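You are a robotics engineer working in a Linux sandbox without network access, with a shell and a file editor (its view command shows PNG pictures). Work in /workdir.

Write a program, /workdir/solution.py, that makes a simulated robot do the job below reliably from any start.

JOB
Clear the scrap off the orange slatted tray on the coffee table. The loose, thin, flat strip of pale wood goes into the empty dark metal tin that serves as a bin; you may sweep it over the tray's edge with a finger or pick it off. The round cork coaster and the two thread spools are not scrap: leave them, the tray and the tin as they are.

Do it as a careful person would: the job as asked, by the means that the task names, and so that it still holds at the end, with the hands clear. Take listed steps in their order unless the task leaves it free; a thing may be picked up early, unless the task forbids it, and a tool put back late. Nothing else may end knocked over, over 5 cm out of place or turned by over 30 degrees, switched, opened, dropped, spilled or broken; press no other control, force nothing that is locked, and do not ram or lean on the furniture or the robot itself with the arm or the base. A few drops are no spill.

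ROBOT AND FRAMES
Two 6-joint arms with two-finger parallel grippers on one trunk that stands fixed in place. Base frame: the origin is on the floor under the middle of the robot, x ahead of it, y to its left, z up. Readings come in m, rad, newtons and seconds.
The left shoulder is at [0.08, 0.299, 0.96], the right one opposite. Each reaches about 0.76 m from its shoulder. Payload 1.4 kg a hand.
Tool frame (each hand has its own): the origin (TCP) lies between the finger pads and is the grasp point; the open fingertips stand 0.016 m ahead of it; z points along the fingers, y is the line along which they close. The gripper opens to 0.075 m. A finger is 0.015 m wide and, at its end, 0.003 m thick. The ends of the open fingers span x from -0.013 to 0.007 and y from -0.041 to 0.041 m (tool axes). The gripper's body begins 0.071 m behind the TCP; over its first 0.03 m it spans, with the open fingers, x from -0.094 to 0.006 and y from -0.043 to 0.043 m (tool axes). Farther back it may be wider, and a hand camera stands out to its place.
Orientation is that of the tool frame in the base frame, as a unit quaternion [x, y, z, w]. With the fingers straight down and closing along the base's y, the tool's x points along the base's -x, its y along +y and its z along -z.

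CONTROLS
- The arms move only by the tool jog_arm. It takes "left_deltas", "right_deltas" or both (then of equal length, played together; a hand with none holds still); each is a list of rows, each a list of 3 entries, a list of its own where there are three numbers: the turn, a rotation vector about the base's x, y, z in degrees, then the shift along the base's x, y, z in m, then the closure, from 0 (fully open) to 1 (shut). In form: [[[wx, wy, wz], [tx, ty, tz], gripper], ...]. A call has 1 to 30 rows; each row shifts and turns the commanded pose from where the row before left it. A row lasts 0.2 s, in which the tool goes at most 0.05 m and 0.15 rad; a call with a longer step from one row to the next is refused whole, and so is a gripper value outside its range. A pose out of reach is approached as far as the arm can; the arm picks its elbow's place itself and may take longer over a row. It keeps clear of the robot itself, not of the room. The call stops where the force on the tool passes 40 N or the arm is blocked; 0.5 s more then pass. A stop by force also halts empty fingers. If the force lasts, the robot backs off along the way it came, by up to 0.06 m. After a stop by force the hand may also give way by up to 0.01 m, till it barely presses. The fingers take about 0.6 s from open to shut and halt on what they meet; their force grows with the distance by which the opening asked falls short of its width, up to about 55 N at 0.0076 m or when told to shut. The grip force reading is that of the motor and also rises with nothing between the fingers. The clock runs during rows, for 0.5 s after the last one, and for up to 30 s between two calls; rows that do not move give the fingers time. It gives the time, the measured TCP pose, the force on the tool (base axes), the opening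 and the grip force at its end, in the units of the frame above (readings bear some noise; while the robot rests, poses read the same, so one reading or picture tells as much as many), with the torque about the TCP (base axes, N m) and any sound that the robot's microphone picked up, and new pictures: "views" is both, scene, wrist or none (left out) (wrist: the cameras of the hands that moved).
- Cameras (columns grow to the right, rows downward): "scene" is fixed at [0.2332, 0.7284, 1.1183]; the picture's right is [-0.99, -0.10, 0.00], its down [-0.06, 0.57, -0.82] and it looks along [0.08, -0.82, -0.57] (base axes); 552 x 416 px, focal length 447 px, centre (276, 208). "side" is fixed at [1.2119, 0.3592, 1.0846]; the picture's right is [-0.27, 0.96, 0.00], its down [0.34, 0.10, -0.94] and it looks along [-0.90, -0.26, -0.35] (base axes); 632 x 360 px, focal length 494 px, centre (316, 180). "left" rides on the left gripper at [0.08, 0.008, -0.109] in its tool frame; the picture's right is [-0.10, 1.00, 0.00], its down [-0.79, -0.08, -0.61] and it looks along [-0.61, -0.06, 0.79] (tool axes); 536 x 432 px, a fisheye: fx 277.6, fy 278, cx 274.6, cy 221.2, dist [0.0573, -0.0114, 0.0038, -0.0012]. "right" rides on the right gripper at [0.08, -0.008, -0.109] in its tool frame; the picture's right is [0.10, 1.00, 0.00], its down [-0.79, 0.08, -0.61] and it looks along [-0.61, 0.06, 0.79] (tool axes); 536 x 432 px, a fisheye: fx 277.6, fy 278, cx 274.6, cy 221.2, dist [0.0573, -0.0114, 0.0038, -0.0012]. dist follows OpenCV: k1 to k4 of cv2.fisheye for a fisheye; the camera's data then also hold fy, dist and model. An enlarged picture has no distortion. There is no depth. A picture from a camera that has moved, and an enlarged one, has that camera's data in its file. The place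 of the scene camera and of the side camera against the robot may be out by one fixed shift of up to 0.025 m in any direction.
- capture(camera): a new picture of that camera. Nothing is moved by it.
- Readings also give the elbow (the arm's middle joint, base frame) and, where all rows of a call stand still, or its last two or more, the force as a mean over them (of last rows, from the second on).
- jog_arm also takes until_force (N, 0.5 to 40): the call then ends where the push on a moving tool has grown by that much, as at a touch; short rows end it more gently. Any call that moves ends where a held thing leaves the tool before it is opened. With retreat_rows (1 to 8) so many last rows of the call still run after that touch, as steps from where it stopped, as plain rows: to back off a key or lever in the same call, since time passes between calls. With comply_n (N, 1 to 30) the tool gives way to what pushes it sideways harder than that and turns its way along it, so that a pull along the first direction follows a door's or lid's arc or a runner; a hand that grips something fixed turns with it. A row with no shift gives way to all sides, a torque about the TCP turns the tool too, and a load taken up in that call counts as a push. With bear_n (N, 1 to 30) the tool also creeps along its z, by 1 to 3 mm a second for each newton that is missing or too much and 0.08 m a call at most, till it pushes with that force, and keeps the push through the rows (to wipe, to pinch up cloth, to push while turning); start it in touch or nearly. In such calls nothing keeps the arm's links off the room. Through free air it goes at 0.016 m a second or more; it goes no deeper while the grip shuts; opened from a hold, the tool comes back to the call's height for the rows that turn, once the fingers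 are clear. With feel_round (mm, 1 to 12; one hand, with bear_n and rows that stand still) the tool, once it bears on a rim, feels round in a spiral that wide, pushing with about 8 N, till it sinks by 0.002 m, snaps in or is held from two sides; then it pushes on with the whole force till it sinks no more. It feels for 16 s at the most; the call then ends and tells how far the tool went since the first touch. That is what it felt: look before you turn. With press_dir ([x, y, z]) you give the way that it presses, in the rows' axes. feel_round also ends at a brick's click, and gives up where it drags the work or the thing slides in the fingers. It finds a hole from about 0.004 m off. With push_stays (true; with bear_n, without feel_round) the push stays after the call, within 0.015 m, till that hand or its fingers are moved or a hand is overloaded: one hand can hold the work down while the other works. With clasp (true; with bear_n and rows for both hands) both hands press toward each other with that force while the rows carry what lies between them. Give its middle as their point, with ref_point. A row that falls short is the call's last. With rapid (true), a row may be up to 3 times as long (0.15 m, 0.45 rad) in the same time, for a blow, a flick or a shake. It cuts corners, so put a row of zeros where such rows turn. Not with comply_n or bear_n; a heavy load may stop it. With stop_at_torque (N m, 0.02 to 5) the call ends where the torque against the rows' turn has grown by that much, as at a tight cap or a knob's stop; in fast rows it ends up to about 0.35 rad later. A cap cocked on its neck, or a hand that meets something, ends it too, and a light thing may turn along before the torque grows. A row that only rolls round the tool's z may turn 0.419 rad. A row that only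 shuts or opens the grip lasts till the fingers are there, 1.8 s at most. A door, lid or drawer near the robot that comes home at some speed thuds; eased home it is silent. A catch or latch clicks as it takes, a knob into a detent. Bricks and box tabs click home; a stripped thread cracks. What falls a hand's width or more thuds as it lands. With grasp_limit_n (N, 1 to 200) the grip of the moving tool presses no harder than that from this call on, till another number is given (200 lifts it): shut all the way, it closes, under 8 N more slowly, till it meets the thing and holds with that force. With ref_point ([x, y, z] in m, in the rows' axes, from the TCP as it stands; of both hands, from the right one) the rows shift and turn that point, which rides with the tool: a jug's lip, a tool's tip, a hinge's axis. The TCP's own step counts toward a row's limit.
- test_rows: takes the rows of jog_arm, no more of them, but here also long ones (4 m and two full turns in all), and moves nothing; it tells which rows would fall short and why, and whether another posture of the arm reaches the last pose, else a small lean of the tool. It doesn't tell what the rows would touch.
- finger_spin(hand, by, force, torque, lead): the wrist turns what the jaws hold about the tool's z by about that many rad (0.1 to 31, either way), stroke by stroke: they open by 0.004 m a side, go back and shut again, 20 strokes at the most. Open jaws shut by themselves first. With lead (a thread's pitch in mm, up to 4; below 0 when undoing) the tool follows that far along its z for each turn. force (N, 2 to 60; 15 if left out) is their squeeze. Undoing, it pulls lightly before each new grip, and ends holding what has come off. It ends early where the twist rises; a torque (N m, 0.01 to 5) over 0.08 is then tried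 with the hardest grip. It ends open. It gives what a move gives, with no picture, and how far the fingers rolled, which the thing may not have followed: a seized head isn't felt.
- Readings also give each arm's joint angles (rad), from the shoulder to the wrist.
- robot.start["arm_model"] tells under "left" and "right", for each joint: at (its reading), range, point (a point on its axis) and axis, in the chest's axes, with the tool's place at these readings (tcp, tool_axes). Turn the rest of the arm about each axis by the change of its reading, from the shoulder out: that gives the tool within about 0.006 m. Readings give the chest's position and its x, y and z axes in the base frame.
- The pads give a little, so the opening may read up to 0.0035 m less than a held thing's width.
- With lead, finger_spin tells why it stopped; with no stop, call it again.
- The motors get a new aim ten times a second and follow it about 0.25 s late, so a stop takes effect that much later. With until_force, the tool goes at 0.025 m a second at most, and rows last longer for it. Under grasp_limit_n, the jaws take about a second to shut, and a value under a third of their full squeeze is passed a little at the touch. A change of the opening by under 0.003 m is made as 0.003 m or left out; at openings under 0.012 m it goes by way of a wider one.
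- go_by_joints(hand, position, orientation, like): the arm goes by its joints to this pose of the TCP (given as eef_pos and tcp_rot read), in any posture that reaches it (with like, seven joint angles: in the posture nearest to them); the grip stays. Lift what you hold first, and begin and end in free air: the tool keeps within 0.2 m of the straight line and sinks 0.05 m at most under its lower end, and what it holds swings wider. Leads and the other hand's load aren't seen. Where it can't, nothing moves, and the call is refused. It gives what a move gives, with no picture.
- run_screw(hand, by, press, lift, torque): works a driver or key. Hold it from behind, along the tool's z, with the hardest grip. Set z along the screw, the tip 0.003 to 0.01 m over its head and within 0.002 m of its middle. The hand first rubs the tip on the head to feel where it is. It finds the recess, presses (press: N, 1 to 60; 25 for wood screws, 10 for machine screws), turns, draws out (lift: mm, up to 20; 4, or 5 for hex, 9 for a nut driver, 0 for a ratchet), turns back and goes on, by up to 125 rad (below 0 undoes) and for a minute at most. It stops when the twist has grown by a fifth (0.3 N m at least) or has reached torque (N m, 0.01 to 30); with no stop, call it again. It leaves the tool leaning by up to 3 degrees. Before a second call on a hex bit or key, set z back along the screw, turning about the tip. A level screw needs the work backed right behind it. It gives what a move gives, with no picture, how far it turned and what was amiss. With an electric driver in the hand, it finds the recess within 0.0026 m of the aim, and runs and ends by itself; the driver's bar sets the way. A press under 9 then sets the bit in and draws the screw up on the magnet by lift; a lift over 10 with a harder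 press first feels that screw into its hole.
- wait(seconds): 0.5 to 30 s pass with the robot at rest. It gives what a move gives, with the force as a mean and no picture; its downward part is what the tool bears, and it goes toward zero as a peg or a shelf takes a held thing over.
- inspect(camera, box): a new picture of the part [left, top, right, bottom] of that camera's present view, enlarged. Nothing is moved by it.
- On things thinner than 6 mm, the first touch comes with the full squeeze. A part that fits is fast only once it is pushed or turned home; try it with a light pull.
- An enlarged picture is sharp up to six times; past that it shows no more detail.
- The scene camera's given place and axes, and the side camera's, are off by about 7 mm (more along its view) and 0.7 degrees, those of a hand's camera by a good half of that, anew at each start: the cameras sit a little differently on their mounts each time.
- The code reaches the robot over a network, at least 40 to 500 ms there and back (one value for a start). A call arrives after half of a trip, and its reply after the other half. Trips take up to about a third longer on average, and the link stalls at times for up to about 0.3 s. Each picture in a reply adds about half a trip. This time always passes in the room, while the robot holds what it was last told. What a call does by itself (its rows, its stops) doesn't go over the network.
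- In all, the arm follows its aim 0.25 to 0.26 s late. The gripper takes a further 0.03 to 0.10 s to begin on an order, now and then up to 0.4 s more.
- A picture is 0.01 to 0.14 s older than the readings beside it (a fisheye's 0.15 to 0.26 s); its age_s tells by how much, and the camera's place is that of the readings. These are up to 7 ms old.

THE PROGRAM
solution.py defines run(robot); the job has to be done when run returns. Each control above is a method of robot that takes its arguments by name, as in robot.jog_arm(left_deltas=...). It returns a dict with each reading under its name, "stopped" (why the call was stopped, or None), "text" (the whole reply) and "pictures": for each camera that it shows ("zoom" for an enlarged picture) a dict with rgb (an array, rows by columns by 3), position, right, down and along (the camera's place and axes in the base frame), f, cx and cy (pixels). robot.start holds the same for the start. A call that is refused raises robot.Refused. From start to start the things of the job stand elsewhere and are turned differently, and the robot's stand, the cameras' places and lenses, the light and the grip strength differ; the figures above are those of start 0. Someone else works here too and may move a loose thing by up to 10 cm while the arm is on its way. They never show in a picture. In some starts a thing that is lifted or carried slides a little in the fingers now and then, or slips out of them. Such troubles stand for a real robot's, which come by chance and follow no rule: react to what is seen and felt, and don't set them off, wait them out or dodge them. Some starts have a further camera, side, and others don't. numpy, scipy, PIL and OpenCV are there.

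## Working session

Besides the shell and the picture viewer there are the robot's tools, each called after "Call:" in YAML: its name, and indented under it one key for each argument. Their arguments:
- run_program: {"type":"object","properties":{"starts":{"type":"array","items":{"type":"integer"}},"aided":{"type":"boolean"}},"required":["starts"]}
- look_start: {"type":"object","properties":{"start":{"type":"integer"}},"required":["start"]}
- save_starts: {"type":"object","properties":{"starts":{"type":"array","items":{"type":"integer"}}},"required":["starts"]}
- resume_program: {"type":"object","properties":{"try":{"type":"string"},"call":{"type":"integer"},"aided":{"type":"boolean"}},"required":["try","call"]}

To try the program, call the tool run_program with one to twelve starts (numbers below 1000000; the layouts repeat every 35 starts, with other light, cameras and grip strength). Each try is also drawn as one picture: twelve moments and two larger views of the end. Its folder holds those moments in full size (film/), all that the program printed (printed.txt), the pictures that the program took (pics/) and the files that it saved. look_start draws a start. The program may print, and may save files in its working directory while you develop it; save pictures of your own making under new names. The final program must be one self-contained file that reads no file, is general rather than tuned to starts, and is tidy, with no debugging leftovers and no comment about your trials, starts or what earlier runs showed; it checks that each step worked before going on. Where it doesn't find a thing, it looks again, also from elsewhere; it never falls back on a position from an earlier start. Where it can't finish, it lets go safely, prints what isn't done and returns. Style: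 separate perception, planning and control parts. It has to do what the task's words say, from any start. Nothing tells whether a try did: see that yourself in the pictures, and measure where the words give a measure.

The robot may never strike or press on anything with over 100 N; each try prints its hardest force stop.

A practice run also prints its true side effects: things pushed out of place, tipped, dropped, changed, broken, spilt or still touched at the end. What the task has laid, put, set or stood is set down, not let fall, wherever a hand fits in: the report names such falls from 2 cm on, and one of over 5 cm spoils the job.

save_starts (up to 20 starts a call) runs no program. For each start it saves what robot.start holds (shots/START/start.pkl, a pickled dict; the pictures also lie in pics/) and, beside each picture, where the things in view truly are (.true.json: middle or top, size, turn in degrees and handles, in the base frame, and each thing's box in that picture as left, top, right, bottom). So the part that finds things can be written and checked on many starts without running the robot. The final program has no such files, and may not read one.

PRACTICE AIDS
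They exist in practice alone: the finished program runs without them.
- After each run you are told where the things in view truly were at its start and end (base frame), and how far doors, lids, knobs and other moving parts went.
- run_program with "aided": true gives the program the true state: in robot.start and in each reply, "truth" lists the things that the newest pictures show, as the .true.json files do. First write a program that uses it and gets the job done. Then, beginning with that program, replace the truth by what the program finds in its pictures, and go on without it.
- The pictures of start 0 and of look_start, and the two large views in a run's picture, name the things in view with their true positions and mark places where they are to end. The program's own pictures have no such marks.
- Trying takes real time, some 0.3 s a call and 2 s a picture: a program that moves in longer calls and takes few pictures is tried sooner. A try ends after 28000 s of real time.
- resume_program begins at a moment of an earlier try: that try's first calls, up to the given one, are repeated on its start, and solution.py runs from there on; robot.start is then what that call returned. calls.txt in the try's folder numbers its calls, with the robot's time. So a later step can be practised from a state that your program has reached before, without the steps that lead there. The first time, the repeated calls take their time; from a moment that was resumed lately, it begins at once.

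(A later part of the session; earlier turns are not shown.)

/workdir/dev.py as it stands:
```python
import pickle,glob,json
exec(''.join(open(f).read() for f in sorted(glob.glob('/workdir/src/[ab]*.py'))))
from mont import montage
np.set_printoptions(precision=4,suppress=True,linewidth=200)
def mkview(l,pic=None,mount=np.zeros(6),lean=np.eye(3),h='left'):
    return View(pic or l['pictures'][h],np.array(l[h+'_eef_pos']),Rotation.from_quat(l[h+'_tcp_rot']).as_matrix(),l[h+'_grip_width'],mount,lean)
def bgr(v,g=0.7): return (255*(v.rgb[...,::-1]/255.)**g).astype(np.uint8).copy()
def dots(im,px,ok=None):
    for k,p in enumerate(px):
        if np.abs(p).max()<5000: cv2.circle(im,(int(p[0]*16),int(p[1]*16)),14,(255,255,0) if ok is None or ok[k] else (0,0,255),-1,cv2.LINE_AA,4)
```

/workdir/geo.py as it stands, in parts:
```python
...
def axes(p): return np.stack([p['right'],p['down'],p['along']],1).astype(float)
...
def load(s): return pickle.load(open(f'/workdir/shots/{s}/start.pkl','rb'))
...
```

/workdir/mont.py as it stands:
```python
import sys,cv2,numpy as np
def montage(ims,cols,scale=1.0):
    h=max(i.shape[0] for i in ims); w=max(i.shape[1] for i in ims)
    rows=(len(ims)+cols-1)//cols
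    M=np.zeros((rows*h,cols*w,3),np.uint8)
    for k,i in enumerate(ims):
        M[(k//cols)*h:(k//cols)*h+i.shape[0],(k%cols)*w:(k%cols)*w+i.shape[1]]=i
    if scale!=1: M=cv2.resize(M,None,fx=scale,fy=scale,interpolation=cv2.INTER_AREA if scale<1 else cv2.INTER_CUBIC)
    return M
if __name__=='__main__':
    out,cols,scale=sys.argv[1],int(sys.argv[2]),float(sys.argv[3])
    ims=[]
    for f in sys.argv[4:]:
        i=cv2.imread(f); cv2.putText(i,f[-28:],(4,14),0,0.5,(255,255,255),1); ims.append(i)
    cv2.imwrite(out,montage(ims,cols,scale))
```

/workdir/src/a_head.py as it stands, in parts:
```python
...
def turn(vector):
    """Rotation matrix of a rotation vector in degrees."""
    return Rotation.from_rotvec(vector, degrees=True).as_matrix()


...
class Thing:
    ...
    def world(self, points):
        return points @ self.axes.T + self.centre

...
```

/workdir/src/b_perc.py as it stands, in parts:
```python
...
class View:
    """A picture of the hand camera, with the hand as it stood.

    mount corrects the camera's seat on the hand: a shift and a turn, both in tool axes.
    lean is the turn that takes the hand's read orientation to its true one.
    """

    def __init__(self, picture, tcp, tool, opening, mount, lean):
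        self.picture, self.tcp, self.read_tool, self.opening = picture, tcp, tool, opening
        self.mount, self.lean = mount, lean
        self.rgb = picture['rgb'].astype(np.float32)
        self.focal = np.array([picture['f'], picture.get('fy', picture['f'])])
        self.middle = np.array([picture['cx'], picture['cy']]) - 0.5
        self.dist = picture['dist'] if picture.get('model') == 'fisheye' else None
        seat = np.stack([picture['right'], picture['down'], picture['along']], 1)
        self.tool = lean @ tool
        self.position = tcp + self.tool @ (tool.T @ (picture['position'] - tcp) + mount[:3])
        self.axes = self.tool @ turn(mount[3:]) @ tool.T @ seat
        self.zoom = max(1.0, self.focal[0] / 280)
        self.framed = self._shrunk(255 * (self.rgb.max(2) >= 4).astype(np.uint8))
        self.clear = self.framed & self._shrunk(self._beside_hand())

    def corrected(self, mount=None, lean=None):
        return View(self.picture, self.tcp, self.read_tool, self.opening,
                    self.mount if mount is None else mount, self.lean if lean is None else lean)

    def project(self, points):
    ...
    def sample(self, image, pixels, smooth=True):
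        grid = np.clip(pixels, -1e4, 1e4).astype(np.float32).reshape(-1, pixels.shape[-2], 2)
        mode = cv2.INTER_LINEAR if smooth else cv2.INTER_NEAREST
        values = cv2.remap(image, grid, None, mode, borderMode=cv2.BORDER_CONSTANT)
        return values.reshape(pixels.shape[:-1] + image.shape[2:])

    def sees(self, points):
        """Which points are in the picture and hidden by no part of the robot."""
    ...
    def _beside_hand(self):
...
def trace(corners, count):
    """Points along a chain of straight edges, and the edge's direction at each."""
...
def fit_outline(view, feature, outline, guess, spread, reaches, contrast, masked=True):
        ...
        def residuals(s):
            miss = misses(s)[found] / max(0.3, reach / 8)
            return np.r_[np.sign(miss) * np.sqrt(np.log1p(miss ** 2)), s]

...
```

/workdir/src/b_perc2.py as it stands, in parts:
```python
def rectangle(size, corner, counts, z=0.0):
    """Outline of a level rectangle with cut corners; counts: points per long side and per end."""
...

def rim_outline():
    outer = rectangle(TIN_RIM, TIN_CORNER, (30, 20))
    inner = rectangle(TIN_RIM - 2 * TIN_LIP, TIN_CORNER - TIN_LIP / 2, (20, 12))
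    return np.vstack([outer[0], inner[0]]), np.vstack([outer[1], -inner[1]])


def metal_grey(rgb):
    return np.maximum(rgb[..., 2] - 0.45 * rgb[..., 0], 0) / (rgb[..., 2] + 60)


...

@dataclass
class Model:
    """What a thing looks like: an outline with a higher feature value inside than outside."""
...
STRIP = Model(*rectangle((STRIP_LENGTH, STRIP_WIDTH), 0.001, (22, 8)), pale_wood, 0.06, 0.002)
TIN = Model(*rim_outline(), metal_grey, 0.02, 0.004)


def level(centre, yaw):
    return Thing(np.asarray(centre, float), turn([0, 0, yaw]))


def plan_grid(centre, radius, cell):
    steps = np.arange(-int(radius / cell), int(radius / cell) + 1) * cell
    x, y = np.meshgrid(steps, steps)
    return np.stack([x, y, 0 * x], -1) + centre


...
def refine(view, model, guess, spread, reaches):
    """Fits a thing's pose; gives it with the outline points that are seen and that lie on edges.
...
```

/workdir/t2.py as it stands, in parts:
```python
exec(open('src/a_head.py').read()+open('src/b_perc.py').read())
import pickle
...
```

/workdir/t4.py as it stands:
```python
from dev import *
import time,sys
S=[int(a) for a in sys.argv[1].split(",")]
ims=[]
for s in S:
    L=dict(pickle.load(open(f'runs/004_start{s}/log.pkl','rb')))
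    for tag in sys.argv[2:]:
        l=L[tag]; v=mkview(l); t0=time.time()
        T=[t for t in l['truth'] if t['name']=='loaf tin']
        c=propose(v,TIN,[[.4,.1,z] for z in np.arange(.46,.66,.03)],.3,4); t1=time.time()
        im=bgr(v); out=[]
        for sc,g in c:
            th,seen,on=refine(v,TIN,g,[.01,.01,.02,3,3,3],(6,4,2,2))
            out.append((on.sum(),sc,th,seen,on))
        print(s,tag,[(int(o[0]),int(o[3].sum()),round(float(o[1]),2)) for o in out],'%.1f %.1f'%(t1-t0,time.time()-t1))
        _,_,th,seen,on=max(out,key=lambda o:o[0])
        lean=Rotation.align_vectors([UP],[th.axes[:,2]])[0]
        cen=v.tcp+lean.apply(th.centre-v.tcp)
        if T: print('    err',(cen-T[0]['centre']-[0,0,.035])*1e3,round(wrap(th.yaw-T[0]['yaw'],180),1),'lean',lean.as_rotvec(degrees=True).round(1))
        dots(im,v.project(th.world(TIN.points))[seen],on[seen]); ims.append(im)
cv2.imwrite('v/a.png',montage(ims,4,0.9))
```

View /workdir/v/a.png

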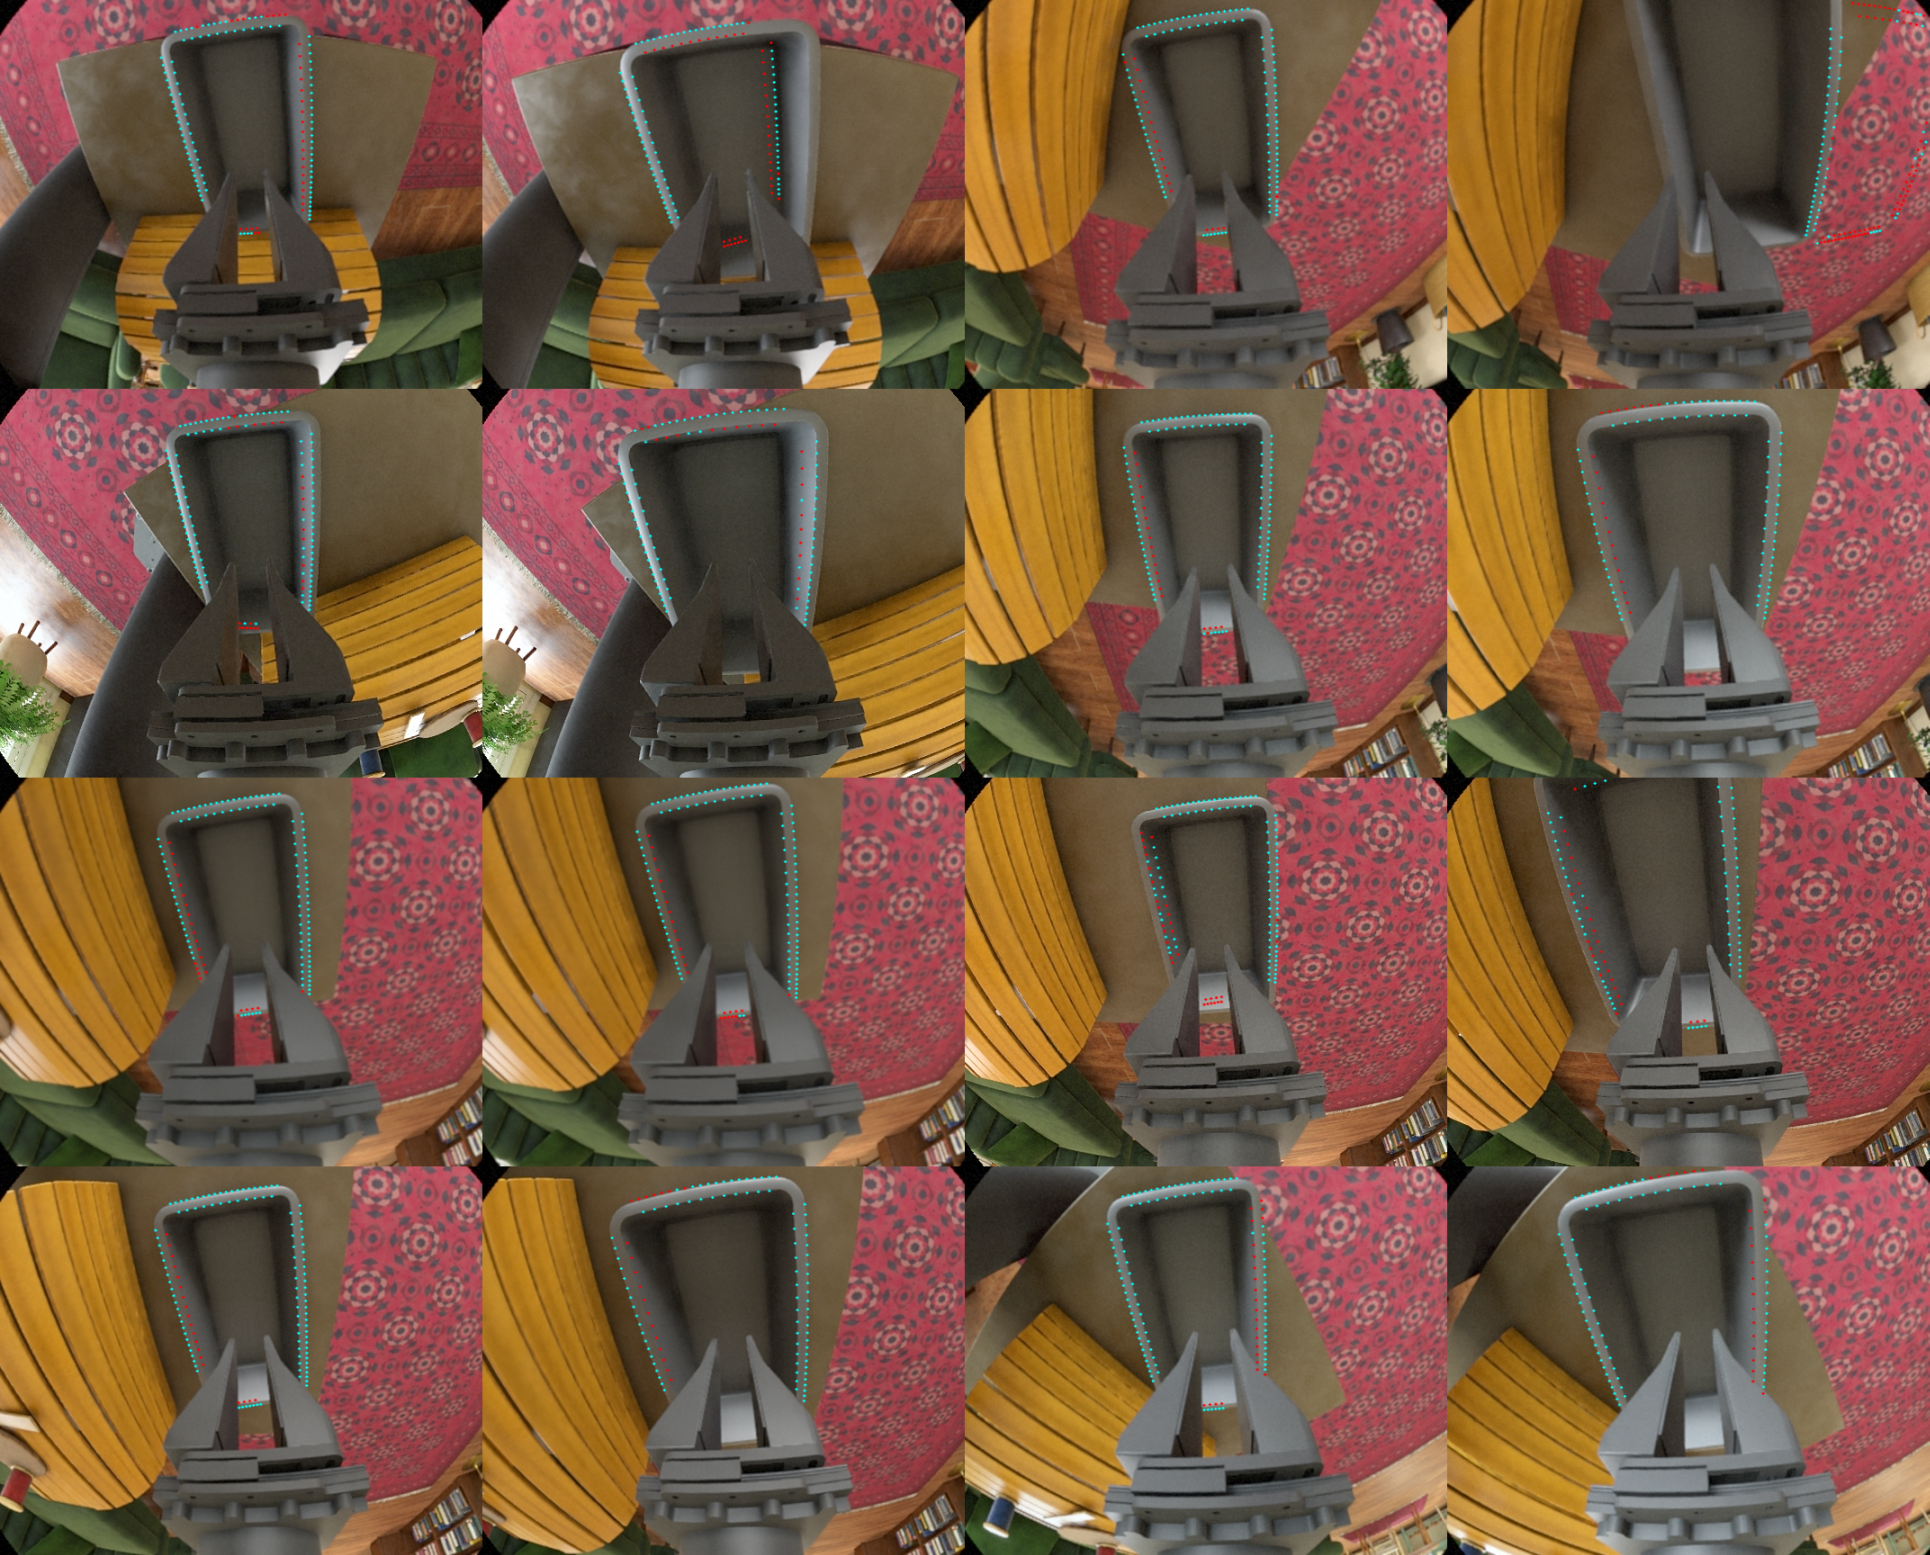

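```bash
cd /workdir; cat > t5.py <<'E'
from dev import *
ims=[]
for s in [1,2,3,5,8,10,17,33,6,14,15,4]:
    L=dict(pickle.load(open(f'runs/004_start{s}/log.pkl','rb')))
    for tag in ['surveyA','overtin2']:
        v=mkview(L[tag]); r=cv2.GaussianBlur(v.rgb,(0,0),.7)
        f=(r[...,2]+4)/(r[...,0]+4)
        hand=(v.framed>0)&(v._beside_hand()==0); 
        print(s,tag,np.median(f[hand]).round(2),np.median(v.rgb[hand],0))
        ims.append(cv2.applyColorMap(np.clip((f-.2)*255,0,255).astype(np.uint8),cv2.COLORMAP_JET))
cv2.imwrite('v/a.png',montage(ims,6,0.6))
E
python t5.py
```

```text
1 surveyA 0.81 [42. 39. 32.]
1 overtin2 0.78 [38. 34. 27.]
2 surveyA 0.72 [44. 38. 29.]
2 overtin2 0.85 [53. 46. 42.]
3 surveyA 0.7 [50. 45. 32.]
3 overtin2 0.7 [74. 64. 49.]
5 surveyA 0.85 [43. 43. 35.]
5 overtin2 0.73 [32. 27. 21.]
8 surveyA 0.81 [47. 44. 36.]
8 overtin2 0.9 [62. 54. 50.]
10 surveyA 0.76 [42. 38. 30.]
10 overtin2 0.93 [52. 49. 45.]
17 surveyA 0.73 [42. 38. 29.]
17 overtin2 0.84 [63. 55. 49.]
33 surveyA 0.75 [45. 41. 31.]
33 overtin2 0.87 [65. 59. 46.]
6 surveyA 0.81 [44. 43. 34.]
6 overtin2 1.03 [78. 75. 64.]
14 surveyA 0.76 [47. 42. 33.]
14 overtin2 0.78 [78. 72. 62.]
15 surveyA 0.87 [38. 38. 31.]
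15 overtin2 0.81 [38. 37. 30.]
4 surveyA 0.74 [39. 35. 27.]
4 overtin2 0.84 [65. 59. 46.]
```

View /workdir/v/a.png

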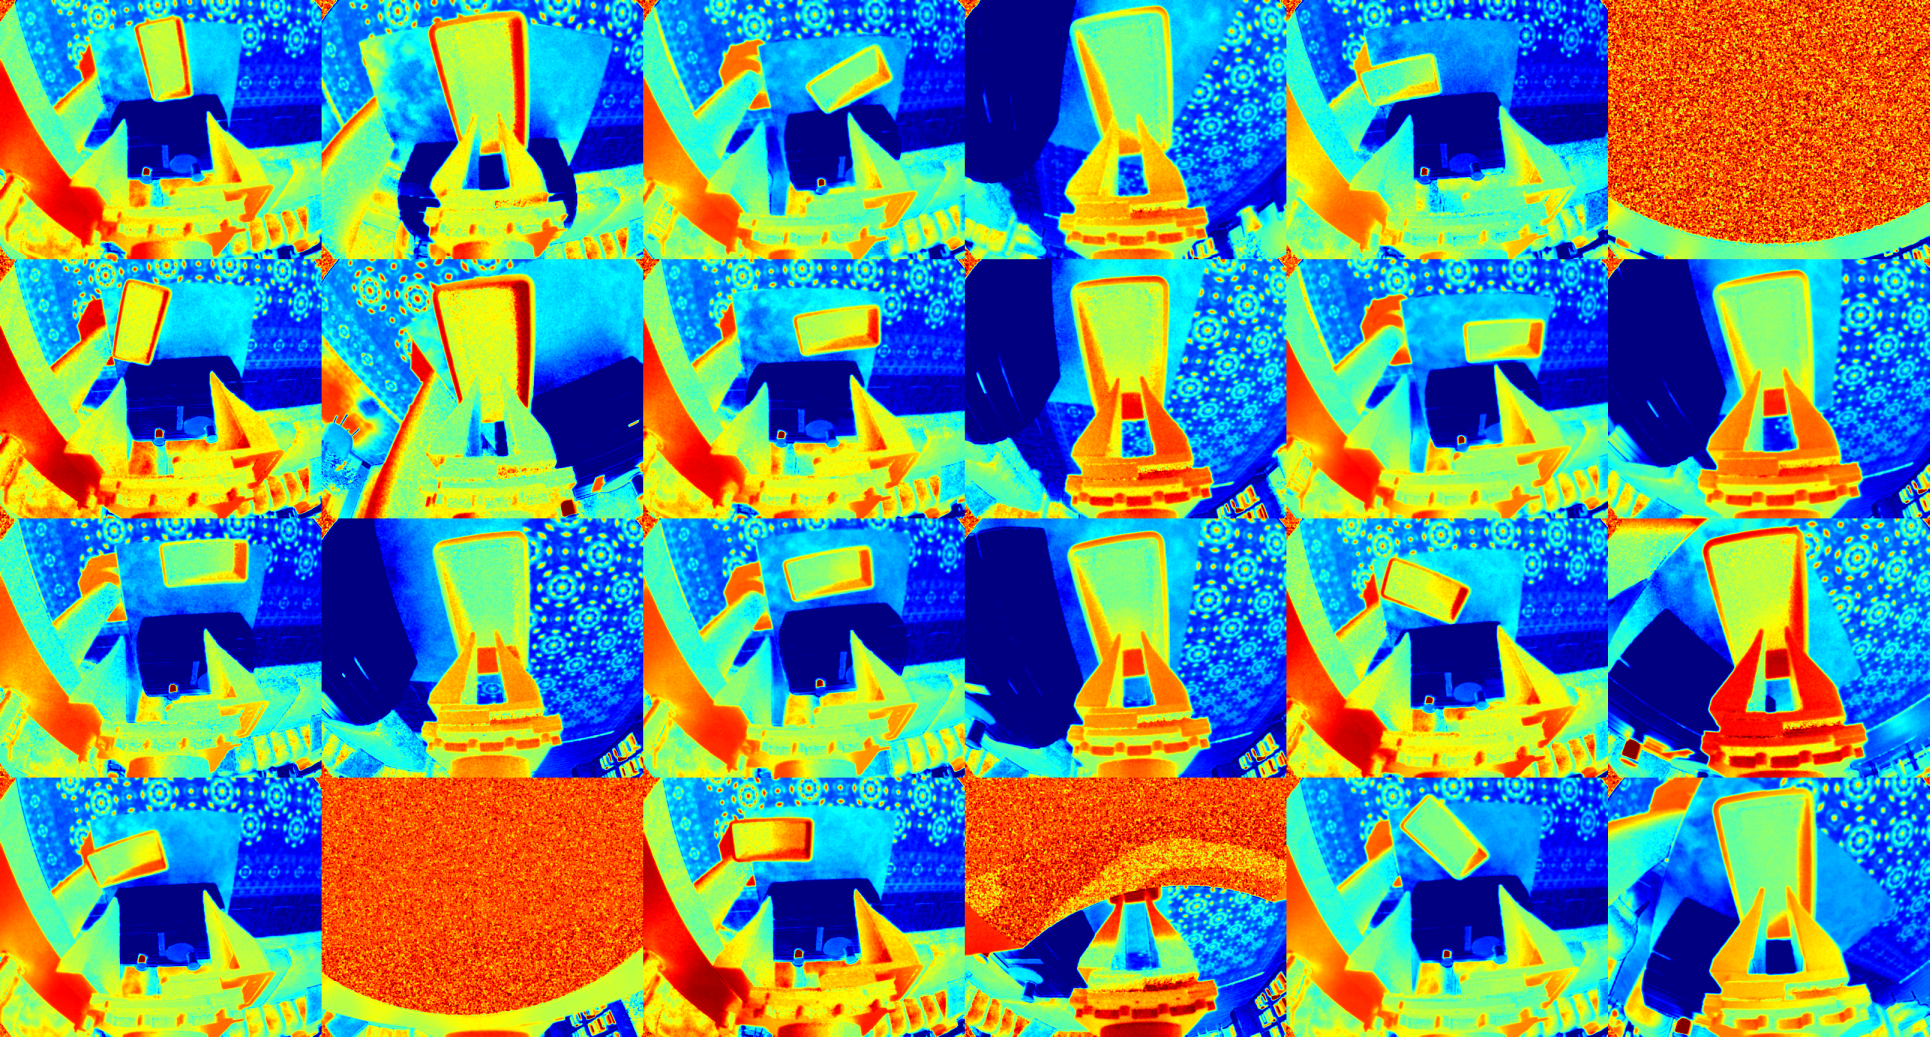

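```bash
cd /workdir; python - <<'E'
s=open('src/b_perc2.py').read()
s=s.replace("return np.maximum(rgb[..., 2] - 0.45 * rgb[..., 0], 0) / (rgb[..., 2] + 60)","return np.clip((rgb[..., 2] + 4) / (rgb[..., 0] + 4), 0.5, 0.92)")
i=s.index("def rim_outline"); j=s.index("def metal_grey")
s=s[:i]+s[j:]
s=s.replace("TIN = Model(*rim_outline(), metal_grey, 0.02, 0.004)","TIN = Model(*rectangle(TIN_RIM, TIN_CORNER, (36, 24)), metal_grey, 0.06, 0.004)")
open('src/b_perc2.py','w').write(s)
E
sed -i 's/(6,4,2,2)/(12,6,3,2)/; s/key=lambda o:o\[0\]/key=lambda o:2*o[0]-o[3].sum()/' t4.py
python t4.py 1,2,3,4,5,6,8,10,14,15,17,33 surveyA | cut -c1-150; python t4.py 1,2,5,8,10,17,33,6 overtin2 overtin3
```

```text
1 surveyA [(108, 120, 0.7), (108, 120, 0.68), (107, 120, 0.51), (107, 120, 0.51)] 1.5 0.2
    err [ 20.1852 -35.6192   3.182 ] 1.5 lean [-5.6 -1.5  0. ]
2 surveyA [(114, 120, 0.74), (114, 120, 0.58), (115, 120, 0.53), (70, 120, 0.48)] 1.6 0.1
    err [-26.7541  -8.6502  -0.1349] 3.8 lean [-1.3  4.3  0. ]
3 surveyA [(107, 120, 0.6), (107, 120, 0.56), (107, 120, 0.48), (84, 120, 0.44)] 1.5 0.1
    err [11.7955 12.7205 -1.268 ] 0.1 lean [ 0.4 -3.   0. ]
4 surveyA [(106, 120, 0.72), (110, 120, 0.6), (64, 120, 0.41), (110, 120, 0.4)] 1.5 0.1
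    err [22.3539  4.2869  5.9324] 0.7 lean [ 2.  -1.7  0. ]
5 surveyA [(119, 120, 0.76), (119, 120, 0.56), (119, 120, 0.51), (119, 120, 0.42)] 1.5 0.1
    err [ 34.1833 -32.439    0.9847] 0.4 lean [-3.7 -3.   0. ]
6 surveyA [(120, 120, 0.69), (120, 120, 0.62), (93, 120, 0.47), (93, 120, 0.46)] 1.5 0.1
    err [9.352  1.1548 5.4565] 1.2 lean [ 3.9 -0.7  0. ]
8 surveyA [(120, 120, 0.73), (120, 120, 0.64), (120, 120, 0.51), (120, 120, 0.5)] 1.5 0.1
    err [-7.2382 -3.0156 -1.1365] -2.2 lean [2.9 2.4 0. ]
10 surveyA [(120, 120, 0.7), (120, 120, 0.67), (120, 120, 0.53), (120, 120, 0.53)] 1.5 0.1
    err [-1.9247 17.6847  3.1092] 2.4 lean [1. 1. 0.]
14 surveyA [(109, 120, 0.66), (109, 120, 0.54), (109, 120, 0.43), (109, 120, 0.42)] 1.5 0.1
    err [  1.9259 -15.5564   3.6874] 0.7 lean [2.1 1.2 0. ]
15 surveyA [(95, 120, 0.61), (97, 120, 0.56), (80, 120, 0.51), (98, 120, 0.5)] 1.5 0.2
    err [  0.1222 -95.1212  90.1906] -1.3 lean [-18.5   2.    0. ]
17 surveyA [(119, 120, 0.69), (119, 120, 0.55), (119, 120, 0.52), (71, 120, 0.47)] 1.5 0.1
    err [ -1.5448 -18.4907  -5.9141] 0.6 lean [-2.4  1.9  0. ]
33 surveyA [(120, 120, 0.75), (120, 120, 0.61), (120, 120, 0.55), (120, 120, 0.49)] 1.5 0.1
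    err [  4.7858 -14.065   -0.5647] 2.5 lean [0.5 0.9 0. ]
1 overtin2 [(84, 96, 0.55), (64, 103, 0.43), (89, 96, 0.41), (51, 120, 0.39)] 1.5 0.2
    err [ 26.3466  -4.1855 -12.1721] 2.3 lean [ 0.2 -9.5  0. ]
1 overtin3 [(72, 77, 0.46), (59, 88, 0.39), (59, 95, 0.37), (46, 110, 0.36)] 1.6 0.2
    err [ 3.788  -6.5414 -4.6774] 2.2 lean [-1.  -0.1  0. ]
2 overtin2 [(88, 97, 0.58), (66, 104, 0.38), (87, 97, 0.37), (46, 120, 0.36)] 1.5 0.1
    err [ 13.9751 -31.0399   3.1181] 2.7 lean [-11.7  -5.5   0. ]
2 overtin3 [(54, 89, 0.4), (43, 59, 0.36), (15, 88, 0.33), (35, 118, 0.31)] 1.5 0.2
    err [-18.2541 -13.1301   3.1593] -0.3 lean [0.5 5.5 0. ]
5 overtin2 [(86, 92, 0.56), (64, 100, 0.42), (61, 94, 0.4), (56, 120, 0.38)] 1.5 0.1
    err [-0.6112 -7.6577  4.4452] 1.0 lean [0.4 2.2 0. ]
5 overtin3 [(74, 75, 0.45), (64, 88, 0.4), (63, 96, 0.4), (57, 94, 0.39)] 1.5 0.2
    err [-0.8755 -7.5761  4.2036] 0.8 lean [0.7 2.4 0. ]
8 overtin2 [(87, 92, 0.56), (82, 92, 0.41), (58, 120, 0.35), (35, 113, 0.35)] 1.5 0.2
    err [  2.7038 -10.1668   0.7786] -1.9 lean [-1.   2.7  0. ]
8 overtin3 [(76, 76, 0.49), (60, 89, 0.38), (59, 94, 0.37), (52, 66, 0.35)] 1.5 0.1
    err [  2.2796 -10.4047   0.7371] -1.9 lean [-2.4  2.7  0. ]
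10 overtin2 [(93, 96, 0.58), (87, 97, 0.38), (61, 88, 0.36), (93, 96, 0.36)] 1.6 0.1
    err [-2.9024 -3.9102  1.6222] 3.1 lean [-1.7 -0.5  0. ]
10 overtin3 [(91, 96, 0.58), (87, 97, 0.37), (53, 120, 0.37), (91, 96, 0.37)] 1.6 0.1
    err [-3.1265 -8.3826  3.9301] 3.0 lean [-3.2  0.4  0. ]
17 overtin2 [(94, 96, 0.52), (94, 96, 0.47), (63, 93, 0.4), (55, 120, 0.36)] 1.6 0.1
    err [ 4.7607 -7.0503 -9.4508] 1.0 lean [-2.7  1.6  0. ]
17 overtin3 [(64, 78, 0.38), (58, 75, 0.35), (66, 66, 0.35), (38, 99, 0.32)] 1.6 0.2
    err [-0.3163 -2.1872 -9.0984] 1.1 lean [-0.2  1.9  0. ]
33 overtin2 [(95, 95, 0.57), (87, 97, 0.47), (62, 94, 0.39), (65, 104, 0.36)] 1.6 0.1
    err [ 5.3828  0.742  -6.4651] 3.1 lean [1.5 1.3 0. ]
33 overtin3 [(77, 77, 0.46), (44, 116, 0.39), (42, 111, 0.38), (59, 93, 0.38)] 1.6 0.2
    err [ 3.0131 -3.5927 -6.0334] 2.9 lean [-0.9  1.9  0. ]
6 overtin2 [(89, 94, 0.57), (64, 102, 0.41), (52, 120, 0.37), (63, 103, 0.37)] 1.5 0.1
    err [-7.4127 -3.2713  3.5813] 1.5 lean [3.7 0.2 0. ]
6 overtin3 [(71, 76, 0.46), (52, 111, 0.4), (59, 102, 0.39), (62, 90, 0.36)] 1.5 0.1
    err [-7.4251 -1.2326  2.2721] 1.7 lean [ 5.7 -0.6  0. ]
```

View /workdir/v/a.png

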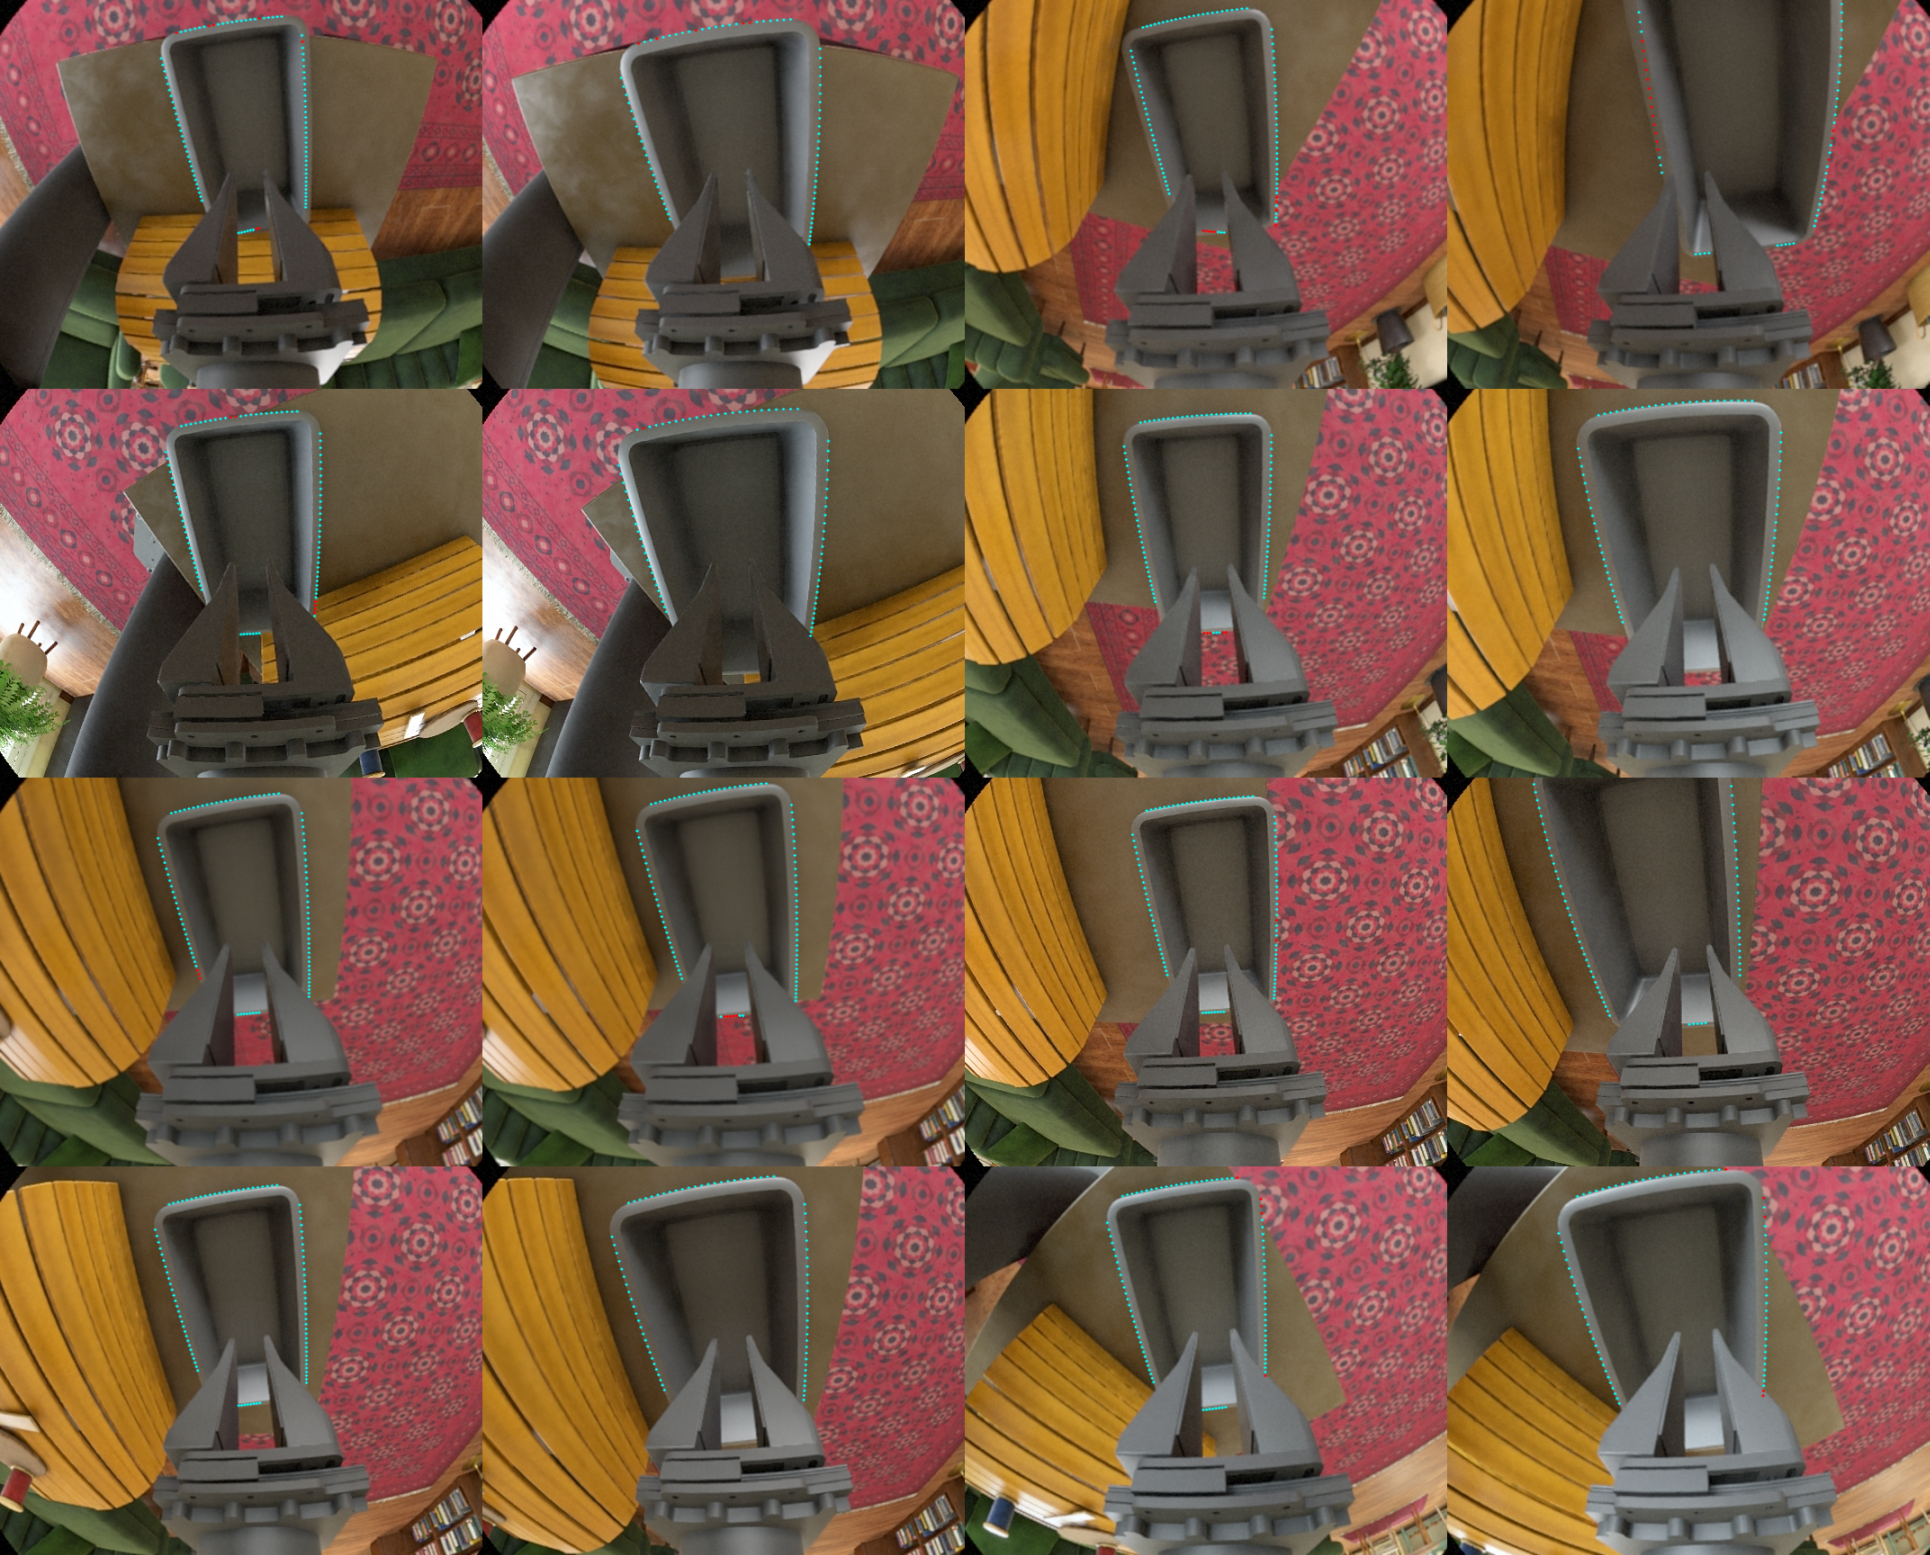

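```bash
cd /workdir; python - <<'E'
s=open('src/b_perc.py').read()
s=s.replace("""    mount corrects the camera's seat on the hand: a shift and a turn, both in tool axes.
    lean is the turn that takes the hand's read orientation to its true one.
""","""    mount corrects the camera's seat on the hand: a shift and a turn, both in tool axes.
""")
s=s.replace("""    def __init__(self, picture, tcp, tool, opening, mount, lean):
        self.picture, self.tcp, self.read_tool, self.opening = picture, tcp, tool, opening
        self.mount, self.lean = mount, lean
""","""    def __init__(self, picture, tcp, tool, opening, mount):
        self.picture, self.tcp, self.tool = picture, tcp, tool
        self.opening, self.mount = opening, mount
""")
s=s.replace("""        self.tool = lean @ tool
        self.position = tcp + self.tool @ (tool.T @ (picture['position'] - tcp) + mount[:3])
        self.axes = self.tool @ turn(mount[3:]) @ tool.T @ seat
""","""        self.position = picture['position'] + tool @ mount[:3]
        self.axes = tool @ turn(mount[3:]) @ tool.T @ seat
""")
s=s.replace("""    def corrected(self, mount=None, lean=None):
        return View(self.picture, self.tcp, self.read_tool, self.opening,
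                    self.mount if mount is None else mount, self.lean if lean is None else lean)
""","""    def remounted(self, mount):
        return View(self.picture, self.tcp, self.tool, self.opening, mount)
""")
s=s.replace("""            return np.r_[np.sign(miss) * np.sqrt(np.log1p(miss ** 2)), s]""",
"""            return np.r_[np.sign(miss) * np.sqrt(np.log1p(miss ** 2) * 20 / len(points)), s]""")
open('src/b_perc.py','w').write(s)
s=open('dev.py').read()
s=s.replace(",lean=np.eye(3)","").replace(",mount,lean)",",mount)")
s+='''
def tru(l,name):
    T=[t for t in l.get('truth',[]) if t['name']==name]
    return T[0] if T else None
'''
open('dev.py','w').write(s)
s=open('src/b_perc2.py').read()
s=s.replace('''@dataclass
class Model''','''def orange(rgb):
    red, green, blue = np.moveaxis(rgb + 2, -1, 0)
    mask = (red > 45) & (blue < 0.3 * green + 0.06 * red) & (np.abs(green / red - 0.6) < 0.12)
    mask = cv2.morphologyEx(mask.astype(np.uint8), cv2.MORPH_OPEN, np.ones((3, 3), np.uint8))
    return cv2.morphologyEx(mask, cv2.MORPH_CLOSE, np.ones((11, 11), np.uint8)).astype(np.float32)


def tray_outline():
    """The arch at both ends, and between them the foot of the wall on the left-hand side."""
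    arch = np.vstack([[-TRAY_ARCH[1, 0], 0], TRAY_ARCH[1:]])
    end = np.c_[np.full(len(arch), TRAY_LENGTH / 2), arch]
    counts = [8, 3, 3, 3, 4, 8]
    return trace(np.vstack([end, end[::-1] * [-1, 1, 1]]), counts + [24] + counts[::-1])


@dataclass
class Model''')
s=s.replace("""

def level(""","""TRAY = Model(*tray_outline(), orange, 0.3, 0.01)


def level(""")
open('src/b_perc2.py','w').write(s)
E
cat > t6.py <<'E'
from dev import *
import time,sys
S=[int(a) for a in sys.argv[1].split(",")]
ims=[]
for s in S:
    L=dict(pickle.load(open(f'runs/004_start{s}/log.pkl','rb')))
    g=None
    for tag in sys.argv[2:]:
        l=L[tag]; v=mkview(l); t0=time.time()
        T=tru(L['surveyA'],'slatted sofa arm tray')
        if g is None:
            grid=plan_grid([.4,-.1,.674-.03],.4,.01)
            m=(v.sample(orange(v.rgb),v.project(grid))>.5)&v.sees(grid)
            g=level([*grid[m].mean(0)[:2],.674],0); print('init',g.centre-T['centre'])
        g,seen,on=refine(v,TRAY,g,[.05,.05,.005,.5,.5,10],(50,30,15,8)); g=level(g.centre,g.yaw)
        print(s,tag,(g.centre-T['centre']-[0,0,.097])*1e3,round(g.yaw,1),seen.sum(),on.sum())
        im=bgr(v); im[orange(v.rgb)>0,0]=160
        dots(im,v.project(g.world(TRAY.points))[seen],on[seen]); ims.append(im)
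cv2.imwrite('v/a.png',montage(ims,6,0.6))
E
python t6.py 1,2,3,5,8,33,6,17 surveyA hi overtin2
```

```text
init [0.0032 0.0854 0.097 ]
1 surveyA [17.9628  2.3324 -3.7212] 0.9 48 29
1 hi [  8.1703 -12.2194  -2.7131] 2.0 81 42
1 overtin2 [15.7616 -6.0513 -6.974 ] 0.5 38 24
init [-0.0335  0.0882  0.097 ]
2 surveyA [21.1405 -3.8378  4.9785] 2.5 67 43
2 hi [  2.5125 -11.6806  11.4949] 2.6 73 63
2 overtin2 [19.0261 -7.3135  7.8409] 2.8 39 30
init [0.0054 0.0872 0.097 ]
3 surveyA [-5.9593 10.1284  2.3077] 2.4 49 30
3 hi [-0.8575 10.4002  2.1535] 0.1 82 64
3 overtin2 [-0.8575 10.4002  2.1535] 0.1 0 0
init [-0.0269  0.0703  0.097 ]
5 surveyA [20.3833 -9.3399  0.9795] 0.7 58 41
5 hi [  9.2044 -22.0293   6.2406] 1.1 80 56
5 overtin2 [ 16.2904 -11.3648   6.204 ] -0.3 22 19
init [0.0022 0.0669 0.097 ]
8 surveyA [ -1.4737 -16.462    2.4675] -2.9 43 37
8 hi [ -4.6282 -34.8128   6.6164] -2.2 79 50
8 overtin2 [ 2.7504 -3.7752  1.9975] -2.9 38 27
init [-0.0045  0.0536  0.097 ]
33 surveyA [ 24.7443 -14.1644   6.2699] 2.1 80 53
33 hi [  9.9351 -33.4376   4.2468] 2.0 79 55
33 overtin2 [21.8317 -0.9909  3.9586] 2.3 44 34
init [0.0031 0.0519 0.097 ]
6 surveyA [  5.2546 -33.4592   0.3171] 1.5 33 28
6 hi [ -6.0789 -26.3515  10.1768] 1.1 79 31
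6 overtin2 [  1.2484 -17.6235  10.1542] 1.6 29 24Traceback (most recent call last):
  File "/workdir/t6.py", line 14, in <module>
    g=level([*grid[m].mean(0)[:2],.674],0); print('init',g.centre-T['centre'])
                                                                  ~^^^^^^^^^^
TypeError: 'NoneType' object is not subscriptable
```

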